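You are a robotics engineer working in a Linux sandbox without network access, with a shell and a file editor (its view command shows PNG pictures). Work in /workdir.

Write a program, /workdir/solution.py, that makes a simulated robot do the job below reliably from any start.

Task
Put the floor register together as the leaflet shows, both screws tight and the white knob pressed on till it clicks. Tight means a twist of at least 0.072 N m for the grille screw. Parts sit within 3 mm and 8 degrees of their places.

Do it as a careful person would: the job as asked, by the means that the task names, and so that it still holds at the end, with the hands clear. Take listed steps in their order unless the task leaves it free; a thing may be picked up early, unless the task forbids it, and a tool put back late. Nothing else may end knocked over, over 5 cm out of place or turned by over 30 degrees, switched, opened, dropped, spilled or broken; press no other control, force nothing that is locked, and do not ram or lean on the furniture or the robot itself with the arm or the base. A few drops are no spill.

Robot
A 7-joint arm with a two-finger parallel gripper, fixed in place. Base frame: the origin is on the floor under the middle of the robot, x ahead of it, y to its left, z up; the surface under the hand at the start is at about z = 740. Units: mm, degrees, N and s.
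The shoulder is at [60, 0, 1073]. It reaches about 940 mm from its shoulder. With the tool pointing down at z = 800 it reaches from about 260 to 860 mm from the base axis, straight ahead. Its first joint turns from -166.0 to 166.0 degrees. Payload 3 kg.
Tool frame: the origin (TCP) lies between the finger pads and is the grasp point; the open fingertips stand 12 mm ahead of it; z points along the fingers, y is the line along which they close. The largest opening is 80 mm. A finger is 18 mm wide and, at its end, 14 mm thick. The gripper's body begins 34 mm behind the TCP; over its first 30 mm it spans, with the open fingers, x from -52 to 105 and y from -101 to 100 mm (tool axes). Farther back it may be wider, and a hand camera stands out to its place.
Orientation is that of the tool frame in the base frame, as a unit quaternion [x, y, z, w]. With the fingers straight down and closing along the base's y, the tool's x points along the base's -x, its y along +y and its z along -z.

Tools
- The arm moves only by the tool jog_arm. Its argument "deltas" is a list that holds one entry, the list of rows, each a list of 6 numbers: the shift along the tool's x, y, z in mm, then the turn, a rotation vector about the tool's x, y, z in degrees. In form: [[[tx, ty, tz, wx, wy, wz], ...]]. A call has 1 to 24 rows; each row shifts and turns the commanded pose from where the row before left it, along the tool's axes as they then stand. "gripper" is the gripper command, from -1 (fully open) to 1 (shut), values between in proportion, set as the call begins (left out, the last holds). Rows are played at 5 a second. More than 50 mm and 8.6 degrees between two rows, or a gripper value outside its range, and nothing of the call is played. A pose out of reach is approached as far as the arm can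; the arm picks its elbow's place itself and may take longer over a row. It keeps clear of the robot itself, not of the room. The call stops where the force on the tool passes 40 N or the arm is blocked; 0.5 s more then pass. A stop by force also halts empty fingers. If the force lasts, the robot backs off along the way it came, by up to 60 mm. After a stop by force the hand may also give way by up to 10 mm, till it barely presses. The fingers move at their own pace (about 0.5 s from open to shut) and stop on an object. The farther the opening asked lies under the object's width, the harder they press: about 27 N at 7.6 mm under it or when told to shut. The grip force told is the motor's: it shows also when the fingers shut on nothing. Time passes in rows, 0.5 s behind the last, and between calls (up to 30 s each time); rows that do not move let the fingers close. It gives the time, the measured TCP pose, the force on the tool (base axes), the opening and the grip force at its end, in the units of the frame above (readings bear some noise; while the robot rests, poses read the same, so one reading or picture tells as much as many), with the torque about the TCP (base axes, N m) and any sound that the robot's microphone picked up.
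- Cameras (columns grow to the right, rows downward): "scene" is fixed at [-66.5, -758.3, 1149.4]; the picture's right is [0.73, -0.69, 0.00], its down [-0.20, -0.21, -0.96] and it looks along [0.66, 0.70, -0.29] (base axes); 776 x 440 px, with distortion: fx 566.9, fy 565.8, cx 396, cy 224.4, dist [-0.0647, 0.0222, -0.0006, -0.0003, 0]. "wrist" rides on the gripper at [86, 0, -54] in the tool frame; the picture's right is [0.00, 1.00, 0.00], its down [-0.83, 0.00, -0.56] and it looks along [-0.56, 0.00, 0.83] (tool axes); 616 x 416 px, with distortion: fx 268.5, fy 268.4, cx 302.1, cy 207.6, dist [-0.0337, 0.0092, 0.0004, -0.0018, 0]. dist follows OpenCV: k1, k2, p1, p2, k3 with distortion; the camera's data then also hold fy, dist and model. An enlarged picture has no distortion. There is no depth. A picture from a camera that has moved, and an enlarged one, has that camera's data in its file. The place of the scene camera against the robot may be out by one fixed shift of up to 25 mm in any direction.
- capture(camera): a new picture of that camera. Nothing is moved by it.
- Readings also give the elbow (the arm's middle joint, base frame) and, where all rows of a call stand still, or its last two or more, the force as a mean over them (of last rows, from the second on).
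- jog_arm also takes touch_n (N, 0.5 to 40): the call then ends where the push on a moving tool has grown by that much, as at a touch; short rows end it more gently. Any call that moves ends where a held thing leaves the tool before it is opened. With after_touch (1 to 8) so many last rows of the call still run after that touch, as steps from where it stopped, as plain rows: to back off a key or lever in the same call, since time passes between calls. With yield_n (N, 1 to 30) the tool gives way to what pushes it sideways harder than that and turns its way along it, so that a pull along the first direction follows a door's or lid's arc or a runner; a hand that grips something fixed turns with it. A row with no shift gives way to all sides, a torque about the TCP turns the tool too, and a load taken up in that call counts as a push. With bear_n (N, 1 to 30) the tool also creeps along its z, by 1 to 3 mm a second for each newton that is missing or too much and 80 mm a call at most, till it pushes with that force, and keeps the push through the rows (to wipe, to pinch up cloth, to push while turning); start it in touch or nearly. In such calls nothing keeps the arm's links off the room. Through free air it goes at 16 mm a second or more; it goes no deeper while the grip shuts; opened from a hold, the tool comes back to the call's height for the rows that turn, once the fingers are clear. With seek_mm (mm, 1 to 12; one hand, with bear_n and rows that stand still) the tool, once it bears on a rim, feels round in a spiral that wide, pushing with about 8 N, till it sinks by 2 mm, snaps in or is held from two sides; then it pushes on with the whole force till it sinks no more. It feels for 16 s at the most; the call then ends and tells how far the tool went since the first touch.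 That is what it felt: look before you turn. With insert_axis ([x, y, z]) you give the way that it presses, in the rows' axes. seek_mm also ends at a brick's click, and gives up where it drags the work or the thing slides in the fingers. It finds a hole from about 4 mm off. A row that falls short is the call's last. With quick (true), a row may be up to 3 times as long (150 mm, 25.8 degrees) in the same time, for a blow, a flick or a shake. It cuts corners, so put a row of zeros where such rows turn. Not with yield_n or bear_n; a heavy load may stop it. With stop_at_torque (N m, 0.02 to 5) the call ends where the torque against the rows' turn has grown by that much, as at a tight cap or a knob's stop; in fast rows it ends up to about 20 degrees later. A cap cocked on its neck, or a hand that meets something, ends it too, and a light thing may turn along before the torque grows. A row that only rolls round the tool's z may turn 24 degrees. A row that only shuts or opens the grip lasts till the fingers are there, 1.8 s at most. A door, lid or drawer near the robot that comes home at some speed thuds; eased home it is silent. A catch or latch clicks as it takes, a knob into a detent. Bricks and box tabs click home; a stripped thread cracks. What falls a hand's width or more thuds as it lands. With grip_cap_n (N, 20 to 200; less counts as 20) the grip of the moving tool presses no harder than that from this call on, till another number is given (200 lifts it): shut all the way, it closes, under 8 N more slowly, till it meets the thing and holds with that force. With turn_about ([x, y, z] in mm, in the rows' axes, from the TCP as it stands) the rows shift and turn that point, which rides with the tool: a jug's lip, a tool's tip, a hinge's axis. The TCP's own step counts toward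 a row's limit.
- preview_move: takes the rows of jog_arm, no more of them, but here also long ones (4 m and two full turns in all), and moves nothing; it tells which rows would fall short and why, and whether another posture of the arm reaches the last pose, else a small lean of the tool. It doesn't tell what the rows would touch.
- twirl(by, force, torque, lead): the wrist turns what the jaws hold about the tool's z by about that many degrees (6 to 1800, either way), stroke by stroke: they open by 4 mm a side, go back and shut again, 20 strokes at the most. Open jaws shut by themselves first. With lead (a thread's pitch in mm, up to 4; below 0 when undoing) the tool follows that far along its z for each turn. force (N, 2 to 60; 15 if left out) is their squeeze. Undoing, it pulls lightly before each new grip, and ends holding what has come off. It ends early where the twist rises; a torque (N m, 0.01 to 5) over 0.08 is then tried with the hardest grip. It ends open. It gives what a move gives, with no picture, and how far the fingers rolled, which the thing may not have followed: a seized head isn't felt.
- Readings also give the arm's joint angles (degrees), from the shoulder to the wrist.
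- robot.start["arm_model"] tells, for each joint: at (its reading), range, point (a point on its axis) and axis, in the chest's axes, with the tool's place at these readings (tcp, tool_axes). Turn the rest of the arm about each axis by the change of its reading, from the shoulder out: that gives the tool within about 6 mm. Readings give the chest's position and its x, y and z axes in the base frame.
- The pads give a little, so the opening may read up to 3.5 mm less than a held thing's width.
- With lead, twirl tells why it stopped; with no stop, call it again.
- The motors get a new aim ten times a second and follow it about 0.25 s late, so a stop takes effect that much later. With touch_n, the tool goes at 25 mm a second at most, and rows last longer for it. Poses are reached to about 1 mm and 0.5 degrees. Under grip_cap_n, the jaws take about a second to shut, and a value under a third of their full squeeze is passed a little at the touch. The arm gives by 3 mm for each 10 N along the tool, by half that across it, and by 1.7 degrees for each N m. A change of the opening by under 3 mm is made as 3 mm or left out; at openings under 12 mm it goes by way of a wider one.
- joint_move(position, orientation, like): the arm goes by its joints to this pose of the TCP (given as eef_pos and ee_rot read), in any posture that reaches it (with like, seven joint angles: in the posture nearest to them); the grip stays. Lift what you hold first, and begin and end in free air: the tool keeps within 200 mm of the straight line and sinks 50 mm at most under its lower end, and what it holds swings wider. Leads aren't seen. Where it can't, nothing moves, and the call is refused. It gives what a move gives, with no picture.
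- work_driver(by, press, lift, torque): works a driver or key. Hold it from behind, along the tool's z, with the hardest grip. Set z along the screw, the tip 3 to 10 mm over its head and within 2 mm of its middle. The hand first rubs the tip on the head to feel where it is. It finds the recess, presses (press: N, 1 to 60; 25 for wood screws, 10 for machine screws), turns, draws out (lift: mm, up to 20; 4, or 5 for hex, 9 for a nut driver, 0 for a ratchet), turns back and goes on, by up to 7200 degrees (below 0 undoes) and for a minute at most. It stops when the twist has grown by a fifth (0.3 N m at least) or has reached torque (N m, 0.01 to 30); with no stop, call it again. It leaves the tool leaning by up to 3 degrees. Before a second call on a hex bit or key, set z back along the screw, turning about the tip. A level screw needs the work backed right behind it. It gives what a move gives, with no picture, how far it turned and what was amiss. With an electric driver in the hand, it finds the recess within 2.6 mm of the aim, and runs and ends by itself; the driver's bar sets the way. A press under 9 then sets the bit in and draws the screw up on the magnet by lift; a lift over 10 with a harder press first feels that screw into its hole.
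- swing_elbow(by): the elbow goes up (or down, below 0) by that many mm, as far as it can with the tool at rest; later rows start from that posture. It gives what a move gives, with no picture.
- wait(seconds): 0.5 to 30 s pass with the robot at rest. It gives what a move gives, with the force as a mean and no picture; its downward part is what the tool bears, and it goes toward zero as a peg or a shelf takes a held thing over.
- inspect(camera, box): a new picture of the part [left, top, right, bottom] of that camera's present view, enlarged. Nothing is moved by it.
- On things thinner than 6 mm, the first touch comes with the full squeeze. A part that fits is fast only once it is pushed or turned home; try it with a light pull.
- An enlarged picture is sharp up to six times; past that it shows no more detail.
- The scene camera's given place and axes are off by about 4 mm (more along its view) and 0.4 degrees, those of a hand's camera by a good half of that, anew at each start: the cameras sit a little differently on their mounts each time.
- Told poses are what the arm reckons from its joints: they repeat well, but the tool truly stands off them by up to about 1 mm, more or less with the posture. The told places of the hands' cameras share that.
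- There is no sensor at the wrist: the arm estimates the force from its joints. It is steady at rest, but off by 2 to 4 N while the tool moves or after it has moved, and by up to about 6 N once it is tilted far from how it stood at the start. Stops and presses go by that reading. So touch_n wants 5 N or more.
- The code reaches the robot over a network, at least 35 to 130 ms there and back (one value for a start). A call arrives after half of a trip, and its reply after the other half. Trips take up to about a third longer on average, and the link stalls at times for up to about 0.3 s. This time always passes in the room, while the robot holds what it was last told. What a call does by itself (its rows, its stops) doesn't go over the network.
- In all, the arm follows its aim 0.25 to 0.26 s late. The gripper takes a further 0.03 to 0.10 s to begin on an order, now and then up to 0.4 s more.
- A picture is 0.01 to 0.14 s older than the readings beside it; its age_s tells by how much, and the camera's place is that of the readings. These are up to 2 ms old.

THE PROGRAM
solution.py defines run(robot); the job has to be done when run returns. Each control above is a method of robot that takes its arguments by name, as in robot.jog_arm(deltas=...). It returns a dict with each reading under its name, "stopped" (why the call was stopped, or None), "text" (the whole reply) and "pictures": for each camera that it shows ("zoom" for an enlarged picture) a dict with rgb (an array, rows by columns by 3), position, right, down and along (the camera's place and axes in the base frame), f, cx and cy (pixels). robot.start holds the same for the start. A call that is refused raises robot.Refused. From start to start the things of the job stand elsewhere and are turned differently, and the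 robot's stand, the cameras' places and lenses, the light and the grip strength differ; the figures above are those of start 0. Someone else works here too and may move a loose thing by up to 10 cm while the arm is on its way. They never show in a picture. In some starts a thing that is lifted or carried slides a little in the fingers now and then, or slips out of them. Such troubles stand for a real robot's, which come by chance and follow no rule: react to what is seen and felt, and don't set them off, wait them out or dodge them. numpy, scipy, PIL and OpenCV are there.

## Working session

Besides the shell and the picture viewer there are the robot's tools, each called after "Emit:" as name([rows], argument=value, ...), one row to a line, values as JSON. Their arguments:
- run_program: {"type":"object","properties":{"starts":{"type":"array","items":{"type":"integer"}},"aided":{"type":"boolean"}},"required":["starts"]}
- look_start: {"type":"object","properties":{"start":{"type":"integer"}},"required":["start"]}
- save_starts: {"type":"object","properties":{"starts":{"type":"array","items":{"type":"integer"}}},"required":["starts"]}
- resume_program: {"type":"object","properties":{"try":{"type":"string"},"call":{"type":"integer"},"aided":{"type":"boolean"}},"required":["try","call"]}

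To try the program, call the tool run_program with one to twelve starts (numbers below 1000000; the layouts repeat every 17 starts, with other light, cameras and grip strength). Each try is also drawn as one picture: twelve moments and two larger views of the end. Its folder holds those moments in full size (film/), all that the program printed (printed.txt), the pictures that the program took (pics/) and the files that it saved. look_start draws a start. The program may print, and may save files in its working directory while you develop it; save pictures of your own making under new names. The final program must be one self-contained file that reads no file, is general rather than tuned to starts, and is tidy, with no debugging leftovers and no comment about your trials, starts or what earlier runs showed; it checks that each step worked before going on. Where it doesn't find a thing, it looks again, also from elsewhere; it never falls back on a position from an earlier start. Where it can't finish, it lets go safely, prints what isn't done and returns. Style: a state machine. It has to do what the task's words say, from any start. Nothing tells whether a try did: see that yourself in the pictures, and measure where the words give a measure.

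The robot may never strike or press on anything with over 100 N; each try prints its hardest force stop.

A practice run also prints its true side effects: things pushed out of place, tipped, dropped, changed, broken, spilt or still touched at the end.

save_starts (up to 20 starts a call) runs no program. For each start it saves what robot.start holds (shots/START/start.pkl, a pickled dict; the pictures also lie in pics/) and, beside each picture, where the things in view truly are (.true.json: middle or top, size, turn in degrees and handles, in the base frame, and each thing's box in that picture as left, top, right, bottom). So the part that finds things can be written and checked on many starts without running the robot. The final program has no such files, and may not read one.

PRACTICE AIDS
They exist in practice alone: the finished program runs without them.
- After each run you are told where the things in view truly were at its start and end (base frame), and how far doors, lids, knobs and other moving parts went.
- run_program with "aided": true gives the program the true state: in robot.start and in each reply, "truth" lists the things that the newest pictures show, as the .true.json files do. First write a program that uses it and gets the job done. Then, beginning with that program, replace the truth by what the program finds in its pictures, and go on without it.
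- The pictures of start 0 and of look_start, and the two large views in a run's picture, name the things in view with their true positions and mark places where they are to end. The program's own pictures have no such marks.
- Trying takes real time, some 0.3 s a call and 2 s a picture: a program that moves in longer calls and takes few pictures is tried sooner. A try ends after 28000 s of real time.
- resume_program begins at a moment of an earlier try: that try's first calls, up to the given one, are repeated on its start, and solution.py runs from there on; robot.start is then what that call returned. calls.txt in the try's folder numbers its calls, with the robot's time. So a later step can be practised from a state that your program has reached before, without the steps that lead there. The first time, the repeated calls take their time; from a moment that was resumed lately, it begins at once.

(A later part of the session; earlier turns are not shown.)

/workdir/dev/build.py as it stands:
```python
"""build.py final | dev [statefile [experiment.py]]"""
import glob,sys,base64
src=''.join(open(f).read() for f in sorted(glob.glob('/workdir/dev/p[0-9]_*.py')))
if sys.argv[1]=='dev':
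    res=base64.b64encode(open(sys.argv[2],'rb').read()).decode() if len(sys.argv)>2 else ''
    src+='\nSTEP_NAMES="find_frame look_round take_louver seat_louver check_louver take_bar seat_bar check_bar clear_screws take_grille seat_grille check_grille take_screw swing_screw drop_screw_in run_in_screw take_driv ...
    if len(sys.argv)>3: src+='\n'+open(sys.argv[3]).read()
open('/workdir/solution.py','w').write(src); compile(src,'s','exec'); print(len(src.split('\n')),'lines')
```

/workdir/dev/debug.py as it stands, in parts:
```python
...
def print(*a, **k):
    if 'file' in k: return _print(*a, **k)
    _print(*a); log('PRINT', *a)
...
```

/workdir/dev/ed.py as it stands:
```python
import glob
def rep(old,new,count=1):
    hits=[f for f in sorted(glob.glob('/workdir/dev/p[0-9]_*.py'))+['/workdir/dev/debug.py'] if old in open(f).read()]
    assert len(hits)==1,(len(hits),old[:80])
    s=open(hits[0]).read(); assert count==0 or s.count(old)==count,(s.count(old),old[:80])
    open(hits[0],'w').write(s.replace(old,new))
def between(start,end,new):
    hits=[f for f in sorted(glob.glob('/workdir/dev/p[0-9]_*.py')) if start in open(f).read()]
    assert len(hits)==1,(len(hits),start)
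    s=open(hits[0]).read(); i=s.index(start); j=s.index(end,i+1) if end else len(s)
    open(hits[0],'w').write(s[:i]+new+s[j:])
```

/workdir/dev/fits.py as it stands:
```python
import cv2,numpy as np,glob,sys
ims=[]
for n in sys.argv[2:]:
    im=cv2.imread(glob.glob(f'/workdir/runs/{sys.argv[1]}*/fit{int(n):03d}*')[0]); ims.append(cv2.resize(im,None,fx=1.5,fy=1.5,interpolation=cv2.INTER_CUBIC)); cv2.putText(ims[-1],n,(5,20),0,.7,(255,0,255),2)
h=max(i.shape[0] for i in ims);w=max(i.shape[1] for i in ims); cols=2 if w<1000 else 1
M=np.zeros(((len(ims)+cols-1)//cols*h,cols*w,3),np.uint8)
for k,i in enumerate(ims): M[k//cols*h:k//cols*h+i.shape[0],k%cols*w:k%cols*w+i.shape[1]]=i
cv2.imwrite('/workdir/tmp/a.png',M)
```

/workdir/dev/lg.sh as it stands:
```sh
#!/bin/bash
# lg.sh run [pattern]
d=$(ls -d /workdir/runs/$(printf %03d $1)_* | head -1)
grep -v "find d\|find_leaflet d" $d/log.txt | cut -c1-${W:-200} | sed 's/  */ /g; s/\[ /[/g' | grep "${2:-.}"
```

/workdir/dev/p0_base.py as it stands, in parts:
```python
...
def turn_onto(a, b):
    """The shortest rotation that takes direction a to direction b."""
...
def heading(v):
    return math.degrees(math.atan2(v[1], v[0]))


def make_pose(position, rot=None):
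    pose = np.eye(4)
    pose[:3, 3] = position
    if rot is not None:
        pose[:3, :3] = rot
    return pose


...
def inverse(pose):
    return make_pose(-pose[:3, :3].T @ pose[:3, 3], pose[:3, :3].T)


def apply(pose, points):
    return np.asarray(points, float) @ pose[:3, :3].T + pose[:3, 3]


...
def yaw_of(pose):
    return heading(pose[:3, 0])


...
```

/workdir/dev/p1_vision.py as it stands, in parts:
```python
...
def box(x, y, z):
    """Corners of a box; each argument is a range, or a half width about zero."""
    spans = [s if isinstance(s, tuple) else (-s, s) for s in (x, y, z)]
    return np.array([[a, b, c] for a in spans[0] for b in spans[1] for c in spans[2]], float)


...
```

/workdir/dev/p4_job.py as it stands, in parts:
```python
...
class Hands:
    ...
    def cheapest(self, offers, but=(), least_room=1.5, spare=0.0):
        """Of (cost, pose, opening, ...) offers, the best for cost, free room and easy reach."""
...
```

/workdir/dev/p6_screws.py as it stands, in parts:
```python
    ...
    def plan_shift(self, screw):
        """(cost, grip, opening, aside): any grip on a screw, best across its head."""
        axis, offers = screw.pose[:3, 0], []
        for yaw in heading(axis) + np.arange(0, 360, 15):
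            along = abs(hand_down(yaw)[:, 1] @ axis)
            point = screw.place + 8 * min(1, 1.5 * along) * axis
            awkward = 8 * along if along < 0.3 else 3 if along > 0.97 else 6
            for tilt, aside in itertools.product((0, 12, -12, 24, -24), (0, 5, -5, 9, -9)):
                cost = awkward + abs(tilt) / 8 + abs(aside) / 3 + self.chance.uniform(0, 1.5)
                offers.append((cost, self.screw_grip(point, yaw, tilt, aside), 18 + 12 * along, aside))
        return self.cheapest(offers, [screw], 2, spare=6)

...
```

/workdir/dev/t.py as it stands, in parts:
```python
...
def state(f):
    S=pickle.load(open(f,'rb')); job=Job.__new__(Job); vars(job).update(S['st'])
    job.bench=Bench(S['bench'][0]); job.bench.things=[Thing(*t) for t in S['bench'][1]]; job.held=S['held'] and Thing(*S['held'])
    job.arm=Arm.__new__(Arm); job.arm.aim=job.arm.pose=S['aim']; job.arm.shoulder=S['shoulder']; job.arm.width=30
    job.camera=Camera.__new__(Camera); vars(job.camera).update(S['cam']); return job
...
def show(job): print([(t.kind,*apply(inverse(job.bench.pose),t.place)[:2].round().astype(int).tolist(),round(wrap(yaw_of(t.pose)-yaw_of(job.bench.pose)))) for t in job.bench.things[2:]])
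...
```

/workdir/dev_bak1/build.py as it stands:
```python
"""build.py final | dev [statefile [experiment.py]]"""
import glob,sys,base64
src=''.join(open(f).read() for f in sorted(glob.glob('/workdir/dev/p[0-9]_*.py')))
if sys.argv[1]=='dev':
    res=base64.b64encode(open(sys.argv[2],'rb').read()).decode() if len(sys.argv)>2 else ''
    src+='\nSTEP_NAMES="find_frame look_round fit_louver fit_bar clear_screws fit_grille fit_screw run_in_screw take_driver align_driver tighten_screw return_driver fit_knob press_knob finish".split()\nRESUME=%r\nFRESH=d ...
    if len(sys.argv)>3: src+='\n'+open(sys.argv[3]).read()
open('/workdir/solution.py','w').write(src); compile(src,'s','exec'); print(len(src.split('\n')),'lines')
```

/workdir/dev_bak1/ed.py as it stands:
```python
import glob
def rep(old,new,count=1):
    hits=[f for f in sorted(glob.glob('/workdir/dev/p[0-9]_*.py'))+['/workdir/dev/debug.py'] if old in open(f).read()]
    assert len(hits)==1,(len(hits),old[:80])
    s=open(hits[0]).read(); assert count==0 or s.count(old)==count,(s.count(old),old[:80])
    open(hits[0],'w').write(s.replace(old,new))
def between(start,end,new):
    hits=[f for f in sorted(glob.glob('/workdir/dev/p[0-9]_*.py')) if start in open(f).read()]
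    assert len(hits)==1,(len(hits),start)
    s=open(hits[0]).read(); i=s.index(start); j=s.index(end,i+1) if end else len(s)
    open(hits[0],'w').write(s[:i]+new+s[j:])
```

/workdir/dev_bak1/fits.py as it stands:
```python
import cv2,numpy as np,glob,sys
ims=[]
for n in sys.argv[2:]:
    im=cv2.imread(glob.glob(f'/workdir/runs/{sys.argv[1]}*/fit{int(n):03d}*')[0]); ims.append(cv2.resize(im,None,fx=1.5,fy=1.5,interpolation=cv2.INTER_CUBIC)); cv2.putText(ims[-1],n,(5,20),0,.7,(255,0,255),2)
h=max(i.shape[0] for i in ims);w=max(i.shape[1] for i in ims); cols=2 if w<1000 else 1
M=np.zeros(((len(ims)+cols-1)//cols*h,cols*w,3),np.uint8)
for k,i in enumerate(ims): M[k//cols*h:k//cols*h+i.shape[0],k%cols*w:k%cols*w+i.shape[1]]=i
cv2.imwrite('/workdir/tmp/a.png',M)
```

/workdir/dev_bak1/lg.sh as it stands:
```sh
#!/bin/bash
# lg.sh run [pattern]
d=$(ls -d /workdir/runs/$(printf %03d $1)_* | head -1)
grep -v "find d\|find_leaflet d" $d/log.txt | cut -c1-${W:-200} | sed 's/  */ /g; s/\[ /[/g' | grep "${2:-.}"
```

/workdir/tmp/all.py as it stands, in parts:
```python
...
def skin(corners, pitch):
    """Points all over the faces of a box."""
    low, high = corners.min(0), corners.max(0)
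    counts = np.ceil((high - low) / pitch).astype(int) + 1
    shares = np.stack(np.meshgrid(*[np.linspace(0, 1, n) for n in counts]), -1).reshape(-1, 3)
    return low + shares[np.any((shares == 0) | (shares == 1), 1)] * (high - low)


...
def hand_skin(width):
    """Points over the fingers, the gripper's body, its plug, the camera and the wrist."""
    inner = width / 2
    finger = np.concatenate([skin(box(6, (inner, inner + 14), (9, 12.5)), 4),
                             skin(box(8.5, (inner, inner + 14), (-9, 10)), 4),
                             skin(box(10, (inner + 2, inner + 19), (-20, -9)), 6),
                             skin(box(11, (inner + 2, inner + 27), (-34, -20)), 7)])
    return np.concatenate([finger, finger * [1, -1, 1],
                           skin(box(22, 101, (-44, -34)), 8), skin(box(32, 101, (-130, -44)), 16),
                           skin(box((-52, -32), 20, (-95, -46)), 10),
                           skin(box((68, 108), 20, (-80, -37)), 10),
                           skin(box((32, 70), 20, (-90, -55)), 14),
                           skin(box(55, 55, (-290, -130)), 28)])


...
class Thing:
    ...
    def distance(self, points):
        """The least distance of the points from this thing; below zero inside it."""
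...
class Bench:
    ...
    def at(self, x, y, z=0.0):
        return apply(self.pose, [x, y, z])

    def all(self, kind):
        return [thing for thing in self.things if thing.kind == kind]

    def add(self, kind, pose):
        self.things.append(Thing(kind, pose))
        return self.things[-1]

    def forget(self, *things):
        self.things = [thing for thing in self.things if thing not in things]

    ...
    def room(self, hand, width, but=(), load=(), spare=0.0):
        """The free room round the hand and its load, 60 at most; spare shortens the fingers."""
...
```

```bash
cd /workdir && W=330 dev/lg.sh 37 | sed -n 12,75p
```

```text
[358 575s] settle 1 miss [-0.96 -0.78 -0.35 0. 0. -0.31] aim [-0.96 -0.78 -0.35] j [-39. 21. 21. 136. -17. 25. 87.]
[361 579s] fit#3 HOLE find_hole[1.0, 1.0, 1.0] d [1.54 1.19 0. 0. 0. 0. ] score 1.00 n 82 at [545. -109.78 801. ] 0.0
[362 582s] STEP drop_screw_in
[365 584s] fit#4 ? check_hold[0.98, 0.98, 0.65, 0.98] d [-0.91 -0.11 0.12 -0. 3.37 0.16] score 0.98 n 130 at [544.29 -110.29 810.73] -93.1
[365 584s] held screw [-3.23 0.17 8.8 ] x [-3.37 -0.16 57.2 ] y [0. -57.3 -0.16]
[365 584s] fit#5 HOLE find_hole[0.96, 0.96, 0.96] d [1.51 0.76 0. 0. 0. 0. ] score 0.96 n 67 at [544.97 -110.22 801. ] 0.0
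[369 589s] settle 4 miss [-0.31 -0.01 -0.09 0.25 0.05 -0.06] aim [-1.05 -0.85 -0.27] j [-42. 19. 26. 138. -12. 26. 85.]
[370 592s] jog_arm {'touch_n': 5} -> stopped in row 15: the force on the tool changed by as much as was asked; the commanded pose now lies on the row's line, as far along as the tool got [545.1 -107.7 817. ] F [0.2 -1.8 2.3] w 7.8 
[370 592s] feel [-0. -0. -15.] True h 77.0 aim [0. 0. 0.] F [0.2, -1.8, 2.3]
[370 592s] depth 10.971581069234958 [0.42 -0.21 -10.97]
[371 594s] grip 18 -> 17.8 0.0
[373 596s] STEP run_in_screw
[375 602s] settle 1 miss [-0.16 0.11 0.4 0.03 -0.11 -0.1 ] aim [-0.16 0.11 0.4 ] j [-59. 25. 42. 136. -35. 30. -22.]
[376 606s] jog_arm {'touch_n': 6} -> stopped in row 11: the force on the tool changed by as much as was asked; the commanded pose now lies on the row's line, as far along as the tool got [544.9 -110.8 813. ] F [1.1 -0.7 0.2] w 23.8 
[376 606s] feel [-0. -0. -16.] True h 73.0 aim [0. 0. 0.] F [1.1, -0.7, 0.2]
[378 667s] twirl {'by': 1800, 'force': 15} -> None [544.7 -112.4 814.2] F [0. -0.8 -0.8] w 15.0 ... mean force: [-0.21, -0.99, -1.13] | torque: [0.01, -0.23, 0.06] | finger_force: 0.1 | joint angles: [31.4, 26.9, -40.2, 135.2, 37.3, 28.8, 118.6] | fingers rolled: 1090.0 | strokes: 7
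[379 733s] twirl {'by': 1160.0, 'force': 15} -> None [544.4 -112.3 813.1] F [0. -0.7 0.9] w 15.0 ... mean force: [-0.09, -0.72, 0.93] | torque: [-0.21, 0.01, 0.02] | finger_force: 0.0 | joint angles: [33.7, 28.1, -42.3, 135.0, 40.3, 29.7, 118.3] | fingers rolled: 1080.0 | strokes: 7
[384 742s] fit#6 HEAD measure_head[0.88, 0.9, 0.17] d [3.12 -2.03 -0.77 0. 0. 0. ] score 0.90 n 107 at [544.2 -112.25 802.38] 0.0
[384 742s] STEP take_screw
[390 752s] fit#7 SCREW locate_screw[0.78, 0.78, 0.84, 0.8] d [0.4 1.51 -2.19 0. -16.81 -10. ] score 0.84 n 269 at [463.93 -21.88 742.89] -85.0
[390 752s] locate [79.2 -79.34 1.89] -> (array([73.02, -80.42, 2.89]), array([0.09, -0.98, -0.17]))
[393 760s] feel [-0. -0. -31.] False h 27.8 aim [0.22 0.04 0.21] F [-0.2, -0.5, 0.8]
[394 761s] settle 1 miss [0.27 -0.06 0.3 -0.05 0.04 -0.18] aim [0.27 -0.06 0.3 ] j [33. 24. -28. 145. 141. 14. -135.]
[395 764s] jog_arm {'touch_n': 6} -> stopped in row 11: the force on the tool changed by as much as was asked; the commanded pose now lies on the row's line, as far along as the tool got [453.5 -30.9 754.5] F [0.4 -1.2 0.7] w 29.9 
[395 764s] feel [-0. -0. -16.5] True h 14.5 aim [0. 0. 0.] F [0.4, -1.2, 0.7]
[397 766s] jog_arm {'touch_n': 5} -> stopped in row 4: the force on the tool changed by as much as was asked; the commanded pose now lies on the row's line, as far along as the tool got [454.1 -30.6 755.8] F [-0.7 -1.3 -0.2] w 29.9 
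[397 766s] feel [8.97 0.78 0. ] True h 15.8 aim [0. 0. 0.] F [-0.7, -1.3, -0.2]
[398 768s] feel [-0. -0. -2.5] False h 14.7 aim [0.58 -0.1 1.28] F [-0.4, -1.6, 2.9]
[399 769s] grip 0 -> 3.0 31.2
[400 770s] grip 29.9 -> 30.0 0.0
[401 772s] TROUBLE take_screw the fingers missed the screw
[401 772s] PRINT take_screw: the fingers missed the screw
[403 775s] STEP take_screw
[414 792s] fit#8 SCREW locate_screw[0.93, 0.94, 0.94, 0.92] d [0.19 -0.27 1.51 0. 17.45 6.59] score 0.94 n 261 at [464.81 -29.9 743.05] -83.4
[414 792s] locate [86.5 -79. 6. ] -> (array([81.04, -79.54, 3.05]), array([0.11, -0.98, -0.15]))
[420 803s] fit#9 SCREW locate_screw[0.93, 0.93, 0.92, 0.94] d [0.12 1.11 -0.05 0. -0.15 -8.1 ] score 0.94 n 265 at [464.83 -29.99 743. ] -83.2
[420 803s] locate [87.43 -78.8 2.1 ] -> (array([81.13, -79.52, 3. ]), array([0.12, -0.98, -0.15]))
[420 803s] TROUBLE take_screw a screw lies where the fingers cannot reach it
[420 803s] PRINT take_screw: a screw lies where the fingers cannot reach it
[422 807s] STEP take_screw
[433 823s] fit#10 SCREW locate_screw[0.95, 0.94, 0.94, 0.94] d [0.41 1.19 -2.13 0. -17.21 -8.3 ] score 0.95 n 265 at [464.69 -30.08 743.66] -83.3
[433 823s] locate [86.5 -79. 6. ] -> (array([81.22, -79.66, 3.66]), array([0.12, -0.98, -0.17]))
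[439 834s] fit#11 SCREW locate_screw[0.91, 0.91, 0.91, 0.91] d [0.46 1.21 -2.14 0. -17.18 -7.99] score 0.91 n 266 at [464.59 -29.97 743.65] -83.0
[439 834s] locate [87.58 -78.91 2.58] -> (array([81.12, -79.76, 3.65]), array([0.12, -0.98, -0.17]))
[439 834s] TROUBLE take_screw a screw lies where the fingers cannot reach it
[439 834s] PRINT take_screw: a screw lies where the fingers cannot reach it
[441 838s] STEP take_screw
[452 854s] fit#12 SCREW locate_screw[0.94, 0.94, 0.94, 0.94] d [0.38 -0.57 2.03 0. 17.76 6.41] score 0.94 n 262 at [464.66 -29.99 743.21] -83.6
[452 854s] locate [86.5 -79. 6. ] -> (array([81.13, -79.68, 3.21]), array([0.11, -0.98, -0.15]))
[458 865s] fit#13 SCREW locate_screw[0.91, 0.92, 0.91, 0.92] d [-0.02 -0.52 0.07 0. -0.18 6.57] score 0.92 n 269 at [464.76 -29.99 743.01] -83.4
[458 865s] locate [87.52 -78.97 2.21] -> (array([81.13, -79.59, 3.01]), array([0.11, -0.98, -0.15]))
[458 865s] TROUBLE take_screw a screw lies where the fingers cannot reach it
[458 865s] PRINT take_screw: a screw lies where the fingers cannot reach it
[460 869s] STEP take_screw
[471 885s] fit#14 SCREW locate_screw[0.92, 0.93, 0.93, 0.92] d [0.29 -0.54 1.91 0. 16.68 6.53] score 0.93 n 260 at [464.63 -30.09 743.09] -83.5
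[471 885s] locate [86.5 -79. 6. ] -> (array([81.24, -79.72, 3.09]), array([0.11, -0.98, -0.13]))
[477 896s] fit#15 SCREW locate_screw[0.92, 0.93, 0.93, 0.93] d [0.09 1.12 0.11 0. 0.17 -8.21] score 0.93 n 270 at [464.63 -30.11 743.22] -83.3
[477 896s] locate [87.64 -78.99 2.22] -> (array([81.26, -79.72, 3.22]), array([0.11, -0.98, -0.16]))
[477 896s] TROUBLE take_screw a screw lies where the fingers cannot reach it
[477 896s] PRINT take_screw: a screw lies where the fingers cannot reach it
[479 900s] STEP take_screw
[490 916s] fit#16 SCREW locate_screw[0.9, 0.92, 0.92, 0.91] d [0.06 -0.59 0.3 -0. -0.42 6.3 ] score 0.92 n 263 at [464.54 -30. 743.37] -83.6
[490 916s] locate [86.5 -79. 6. ] -> (array([81.15, -79.81, 3.37]), array([0.11, -0.98, -0.15]))
[496 927s] fit#17 SCREW locate_screw[0.91, 0.91, 0.9, 0.9] d [0.4 1.1 -1.86 -0. -17.66 -8.14] score 0.91 n 266 at [464.89 -29.97 742.7 ] -83.1
```

```bash
cd /workdir && sed -n '1,3p' runs/037_start1/calls.txt | cut -c1-300; grep -n "^39[2-9]" runs/037_start1/calls.txt | cut -c1-260; ls runs/037_start1/film runs/037_start1/state*; cat > tmp/o.py <<'EOF'
exec(open('/workdir/dev/t.py').read())
job=state('runs/037_start1/state384.pkl'); show(job)
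b=job.bench
sp=make_pose(b.at(73.02,-80.42,2.89), turn_onto([1,0,0],[0.09,-0.98,-0.17]))
for s in b.all('screw'): b.forget(s)
s=b.add('screw',sp)
job.arm.pose=job.arm.aim
p=job.plan_shift(s); print(p[0],p[2:],apply(inverse(b.pose),p[1][:3,3]),(inverse(b.pose)@p[1])[:3,:3])
for t in b.things: print(t.kind, t.distance(apply(p[1],hand_skin(30))))
EOF
python3 tmp/o.py
```

```text
1 1.4 s jog_arm
2 3.7 s jog_arm
3 4.8 s wait
392:392 759.8 s jog_arm
393:393 761.0 s jog_arm
394:394 763.9 s jog_arm
395:395 765.0 s jog_arm
396:396 766.4 s jog_arm
397:397 767.5 s jog_arm
398:398 768.9 s jog_arm
399:399 770.2 s jog_arm
runs/037_start1/state338.pkl
runs/037_start1/state355.pkl
runs/037_start1/state362.pkl
runs/037_start1/state373.pkl
runs/037_start1/state384.pkl
runs/037_start1/state403.pkl
runs/037_start1/state422.pkl
runs/037_start1/state441.pkl
runs/037_start1/state460.pkl
runs/037_start1/state479.pkl
runs/037_start1/state498.pkl

runs/037_start1/film:
00_538s.png
01_571s.png
02_602s.png
03_667s.png
04_733s.png
05_772s.png
06_772s.png
07_813s.png
08_859s.png
09_905s.png
10_957s.png
11_965s.png
[('driver', 264, -223, 6), ('knob', 338, 178, 0), ('block', 291, -54, 0), ('leaflet', 6, 155, -1), ('stand', 379, 21, 179), ('tie bar', 1, 0, -180), ('screw', 73, -80, 5), ('grille', -1, -1, 0), ('head', 161, 1, 90)]
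17.384906820238893 (np.float64(29.824870047245724), -9) [ 81.94 -91.33  13.51] [[ 0.08 -1.   -0.04]
 [-0.91 -0.09  0.41]
 [-0.41  0.   -0.91]]
wall 577.7750500707364
frame 1.8884564276062292
driver 91.11828393096981
knob 284.3488036284007
block 69.90516459662356
leaflet 226.5647224347812
stand 114.9325376219073
tie bar 70.53699602309649
grille 6.180807048948778
head 67.84500897376086
screw 4.339214590169424
```

```bash
cd /workdir && ls runs/037_start1/pics | head -30; python3 dev/fits.py 037 7 8
```

```text
387_zoom.json
387_zoom.png
390_zoom.json
390_zoom.png
393_zoom.json
393_zoom.png
396_zoom.json
396_zoom.png
411_zoom.json
411_zoom.png
415_zoom.json
415_zoom.png
437_zoom.json
437_zoom.png
440_zoom.json
440_zoom.png
443_zoom.json
443_zoom.png
460_zoom.json
460_zoom.png
462_zoom.json
462_zoom.png
465_zoom.json
465_zoom.png
468_zoom.json
468_zoom.png
471_zoom.json
471_zoom.png
474_zoom.json
474_zoom.png
```

View /workdir/tmp/a.png

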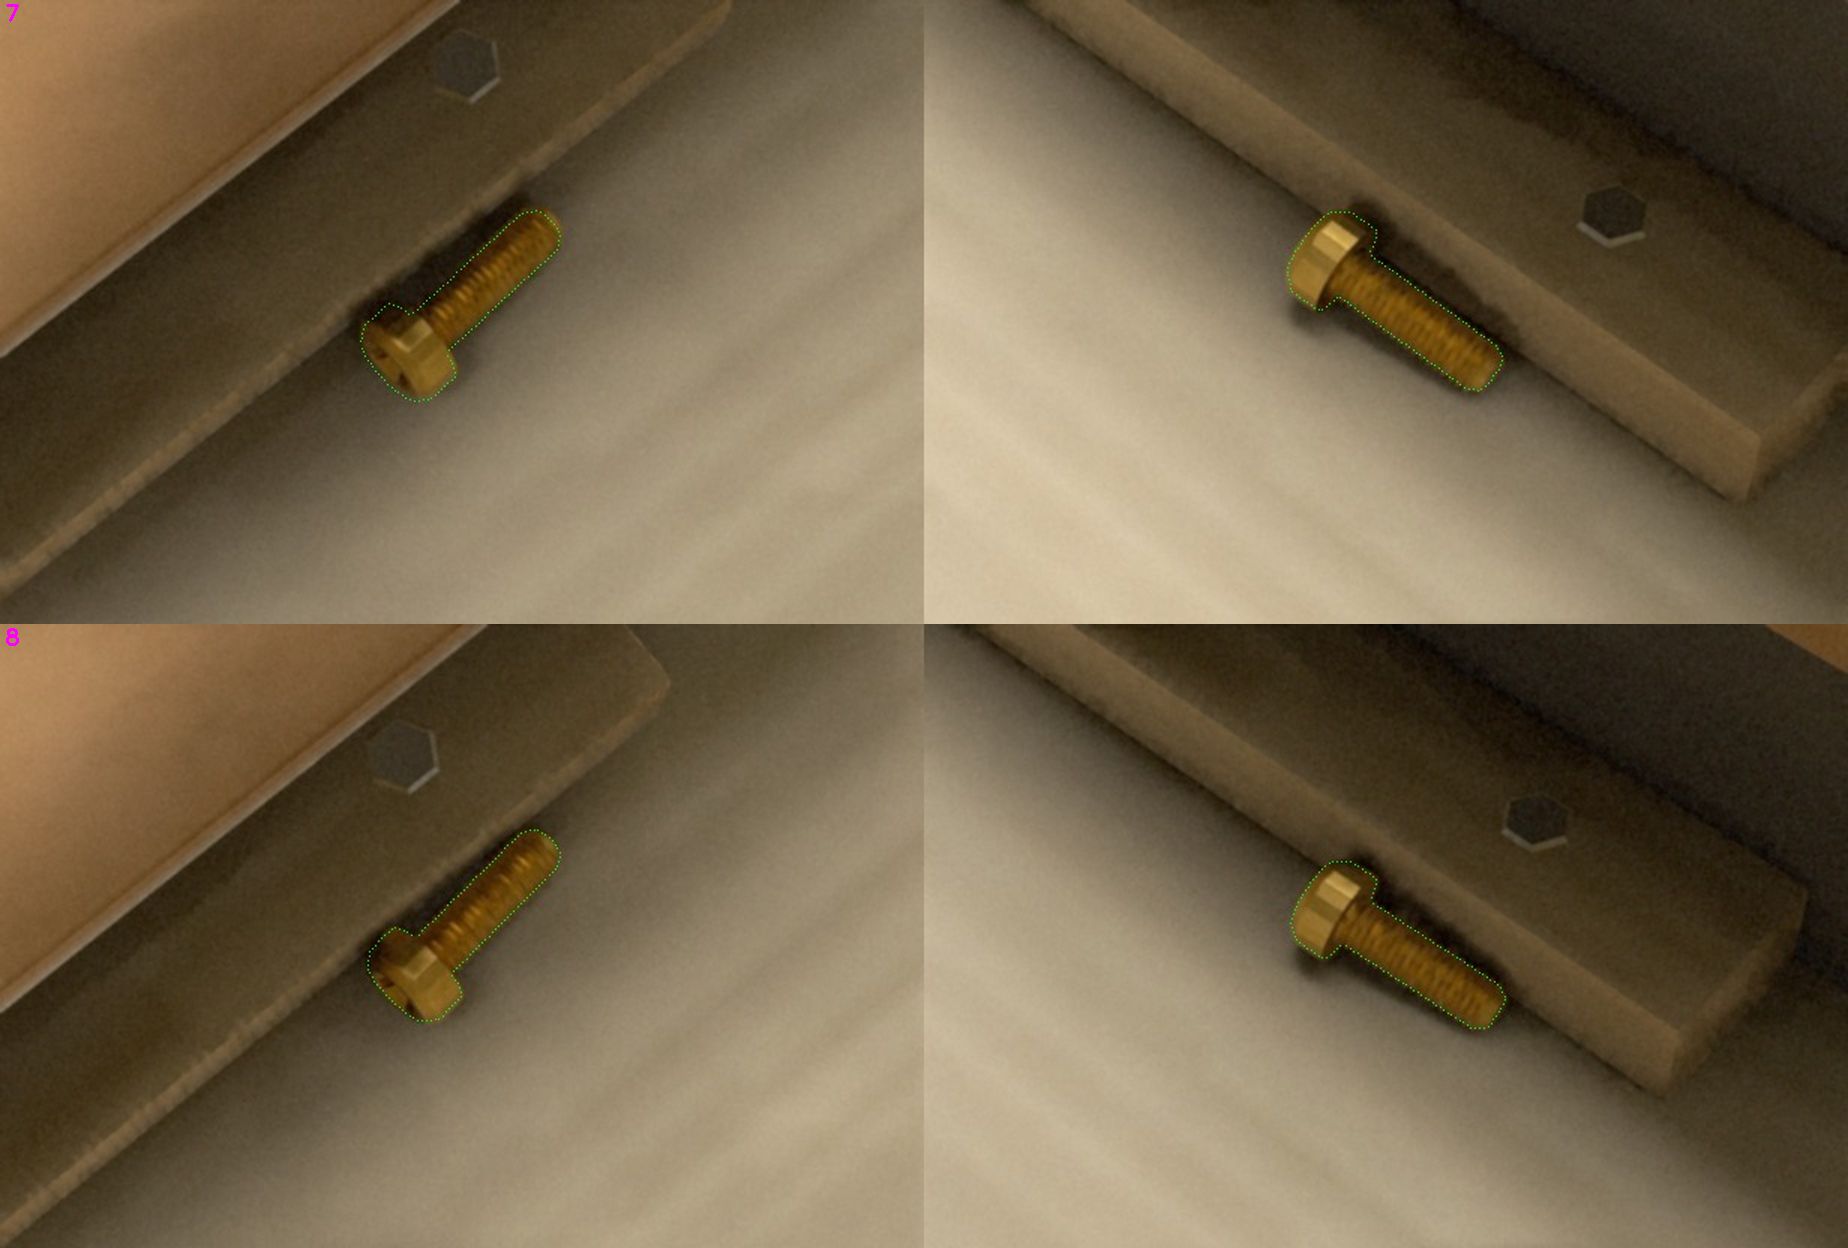

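```bash
cd /workdir && cat > tmp/e.py <<'EOF'
import sys; sys.path.insert(0,'dev')
from ed import *
rep('''                cost = awkward + abs(tilt) / 8 + abs(aside) / 3 + self.chance.uniform(0, 1.5)
''','''                cost = (awkward + abs(tilt) / (2 if tilt * aside < 0 else 8) + abs(aside) / 3
                        + self.chance.uniform(0, 1.5))
''')
rep('''        return self.cheapest(offers, [screw], 2, spare=6)''','''        return self.cheapest(offers, [screw], 1.5, spare=6)''')
EOF
python3 tmp/e.py; cat > tmp/o.py <<'EOF'
exec(open('/workdir/dev/t.py').read())
job=state('runs/026_start1/state245.pkl'); show(job)
b=job.bench
sp=make_pose(b.at(65.02,-80.42,2.89), turn_onto([1,0,0],[0.09,-0.98,-0.17]))
s=b.add('screw',sp)
for k in range(4):
  t0=time.time();p=job.plan_shift(s); print(time.time()-t0,p[0],p[2:],apply(inverse(b.pose),p[1][:3,3]),(inverse(b.pose)@p[1])[:3,[0,2]].T.ravel(), b.room(p[1],30,[s],spare=6))
EOF
python3 tmp/o.py;  python3 dev/build.py dev runs/026_start1/state245.pkl
```

```text
[('grille', -22, -190, 2), ('driver', 264, -223, 6), ('knob', 338, 178, 0), ('block', 291, -54, 0), ('leaflet', 6, 155, -1), ('stand', 379, 21, 179), ('tie bar', 1, 0, -180)]
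0.6762194633483887 17.833350553666875 (np.float64(29.824870047245724), -9) [ 73.84 -90.22  13.2 ] [ 0.09 -0.97 -0.21 -0.02  0.21 -0.98] 2.217605015793822
0.6757724285125732 19.011868947703668 (np.float64(29.824870047245724), -9) [ 73.84 -90.22  13.2 ] [ 0.09 -0.97 -0.21 -0.02  0.21 -0.98] 2.217605015793822
0.7249736785888672 18.297773792556036 (np.float64(29.824870047245724), -9) [ 73.84 -90.22  13.2 ] [ 0.09 -0.97 -0.21 -0.02  0.21 -0.98] 2.217605015793822
0.8063404560089111 17.980186313367287 (np.float64(29.824870047245724), -9) [ 73.84 -90.22  13.2 ] [ 0.09 -0.97 -0.21 -0.02  0.21 -0.98] 2.217605015793822
1952 lines
```

```bash
cd /workdir && cat > tmp/e.py <<'EOF'
import sys; sys.path.insert(0,'dev')
from ed import *
rep('''skin(box(22, 101, (-44, -34)), 8), skin(box(32, 101, (-130, -44)), 16),
''','''skin(box(22, 101, (-48, -34)), 8), skin(box(27, 101, (-68, -48)), 12),
                           skin(box(32, 101, (-130, -68)), 16),
''')
rep('''        for yaw in heading(axis) + np.arange(0, 360, 15):
            along =''','''        for yaw in np.r_[heading(axis) + np.arange(0, 360, 15), yaw_of(self.frame) + np.arange(0, 360, 90)]:
            along =''')
EOF
python3 tmp/e.py; python3 tmp/o.py;  python3 dev/build.py dev runs/026_start1/state245.pkl
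```

```text
[('grille', -22, -190, 2), ('driver', 264, -223, 6), ('knob', 338, 178, 0), ('block', 291, -54, 0), ('leaflet', 6, 155, -1), ('stand', 379, 21, 179), ('tie bar', 1, 0, -180)]
0.6671247482299805 11.825773647899336 (np.float64(29.824870047245724), -9) [ 73.69 -88.66  12.5 ] [ 0.09 -1.    0.    0.    0.   -1.  ] 2.5
0.6962862014770508 12.699857536415966 (np.float64(29.824870047245724), -9) [ 73.69 -88.66  12.5 ] [ 0.09 -1.    0.    0.    0.   -1.  ] 2.5
0.7036111354827881 12.536894477578777 (np.float64(29.77514656339644), -9) [ 72.87 -88.7   12.5 ] [-0. -1.  0.  0.  0. -1.] 2.5
0.6663913726806641 11.952961867808561 (np.float64(29.824870047245724), -9) [ 73.69 -88.66  12.5 ] [ 0.09 -1.    0.    0.    0.   -1.  ] 2.5
1953 lines
```

Emit:
resume_program(try="026_start1", call=244)

```text
start 1: the program ran to its end; ended at 1545 s after 321 calls; force stops 0; side effects: none; picture: runs/038_start1/film.png
truly, at the start (base frame, mm): louver middle [400.0, 294.0, 750.0], turned -92.0 degrees; louver middle [406.0, 361.0, 750.0], turned -91.0 degrees; louver middle [402.0, 431.0, 750.0], turned -89.0 degrees; louver middle [390.0, 535.0, 750.0], turned -15.0 degrees; louver middle [563.0, 535.0, 750.0], turned -54.0 degrees; louver middle [639.0, 315.0, 750.0], turned -173.0 degrees; louver middle [524.0, 323.0, 750.0], turned 179.0 degrees; tie bar middle [565.0, -329.0, 772.0], turned -91.0 degrees; floor grille middle [354.0, 72.0, 745.0], turned -88.0 degrees; grille screw middle [464.0, -22.0, 743.0], turned -169.0 degrees; grille screw middle [616.0, -395.0, 743.0], turned -72.0 degrees; slide knob middle [724.0, -288.0, 749.0], turned 21.0 degrees; register frame middle [545.0, 50.0, 768.0], turned -90.0 degrees
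truly, at the end (base frame, mm): louver middle [544.0, 50.0, 762.0], turned -90.0 degrees; louver middle [544.0, 92.0, 762.0], turned -90.0 degrees; louver middle [544.0, 176.0, 762.0], turned -90.0 degrees; louver middle [544.0, 8.0, 762.0], turned -90.0 degrees; louver middle [545.0, -34.0, 762.0], turned -90.0 degrees; tie bar middle [544.0, 49.0, 786.0], turned -90.0 degrees; floor grille middle [545.0, 50.0, 795.0], turned 90.0 degrees; grille screw middle [579.0, 241.0, 743.0], turned 83.0 degrees; slide knob middle [724.0, -288.0, 749.0], turned 21.0 degrees; cross screwdriver middle [329.0, -285.0, 755.0], turned -87.0 degrees; screw block middle [490.0, -240.0, 749.0], turned -90.0 degrees; slotted block middle [565.0, -329.0, 749.0], turned -91.0 degrees; register frame middle [545.0, 50.0, 768.0], turned -90.0 degrees
recover: the arm stopped: stopped in row 5: the held thing left the tool; the commanded pose is now the measured one
calls 566 pics 45 sim 1545s real 1756s cpu 10s
```

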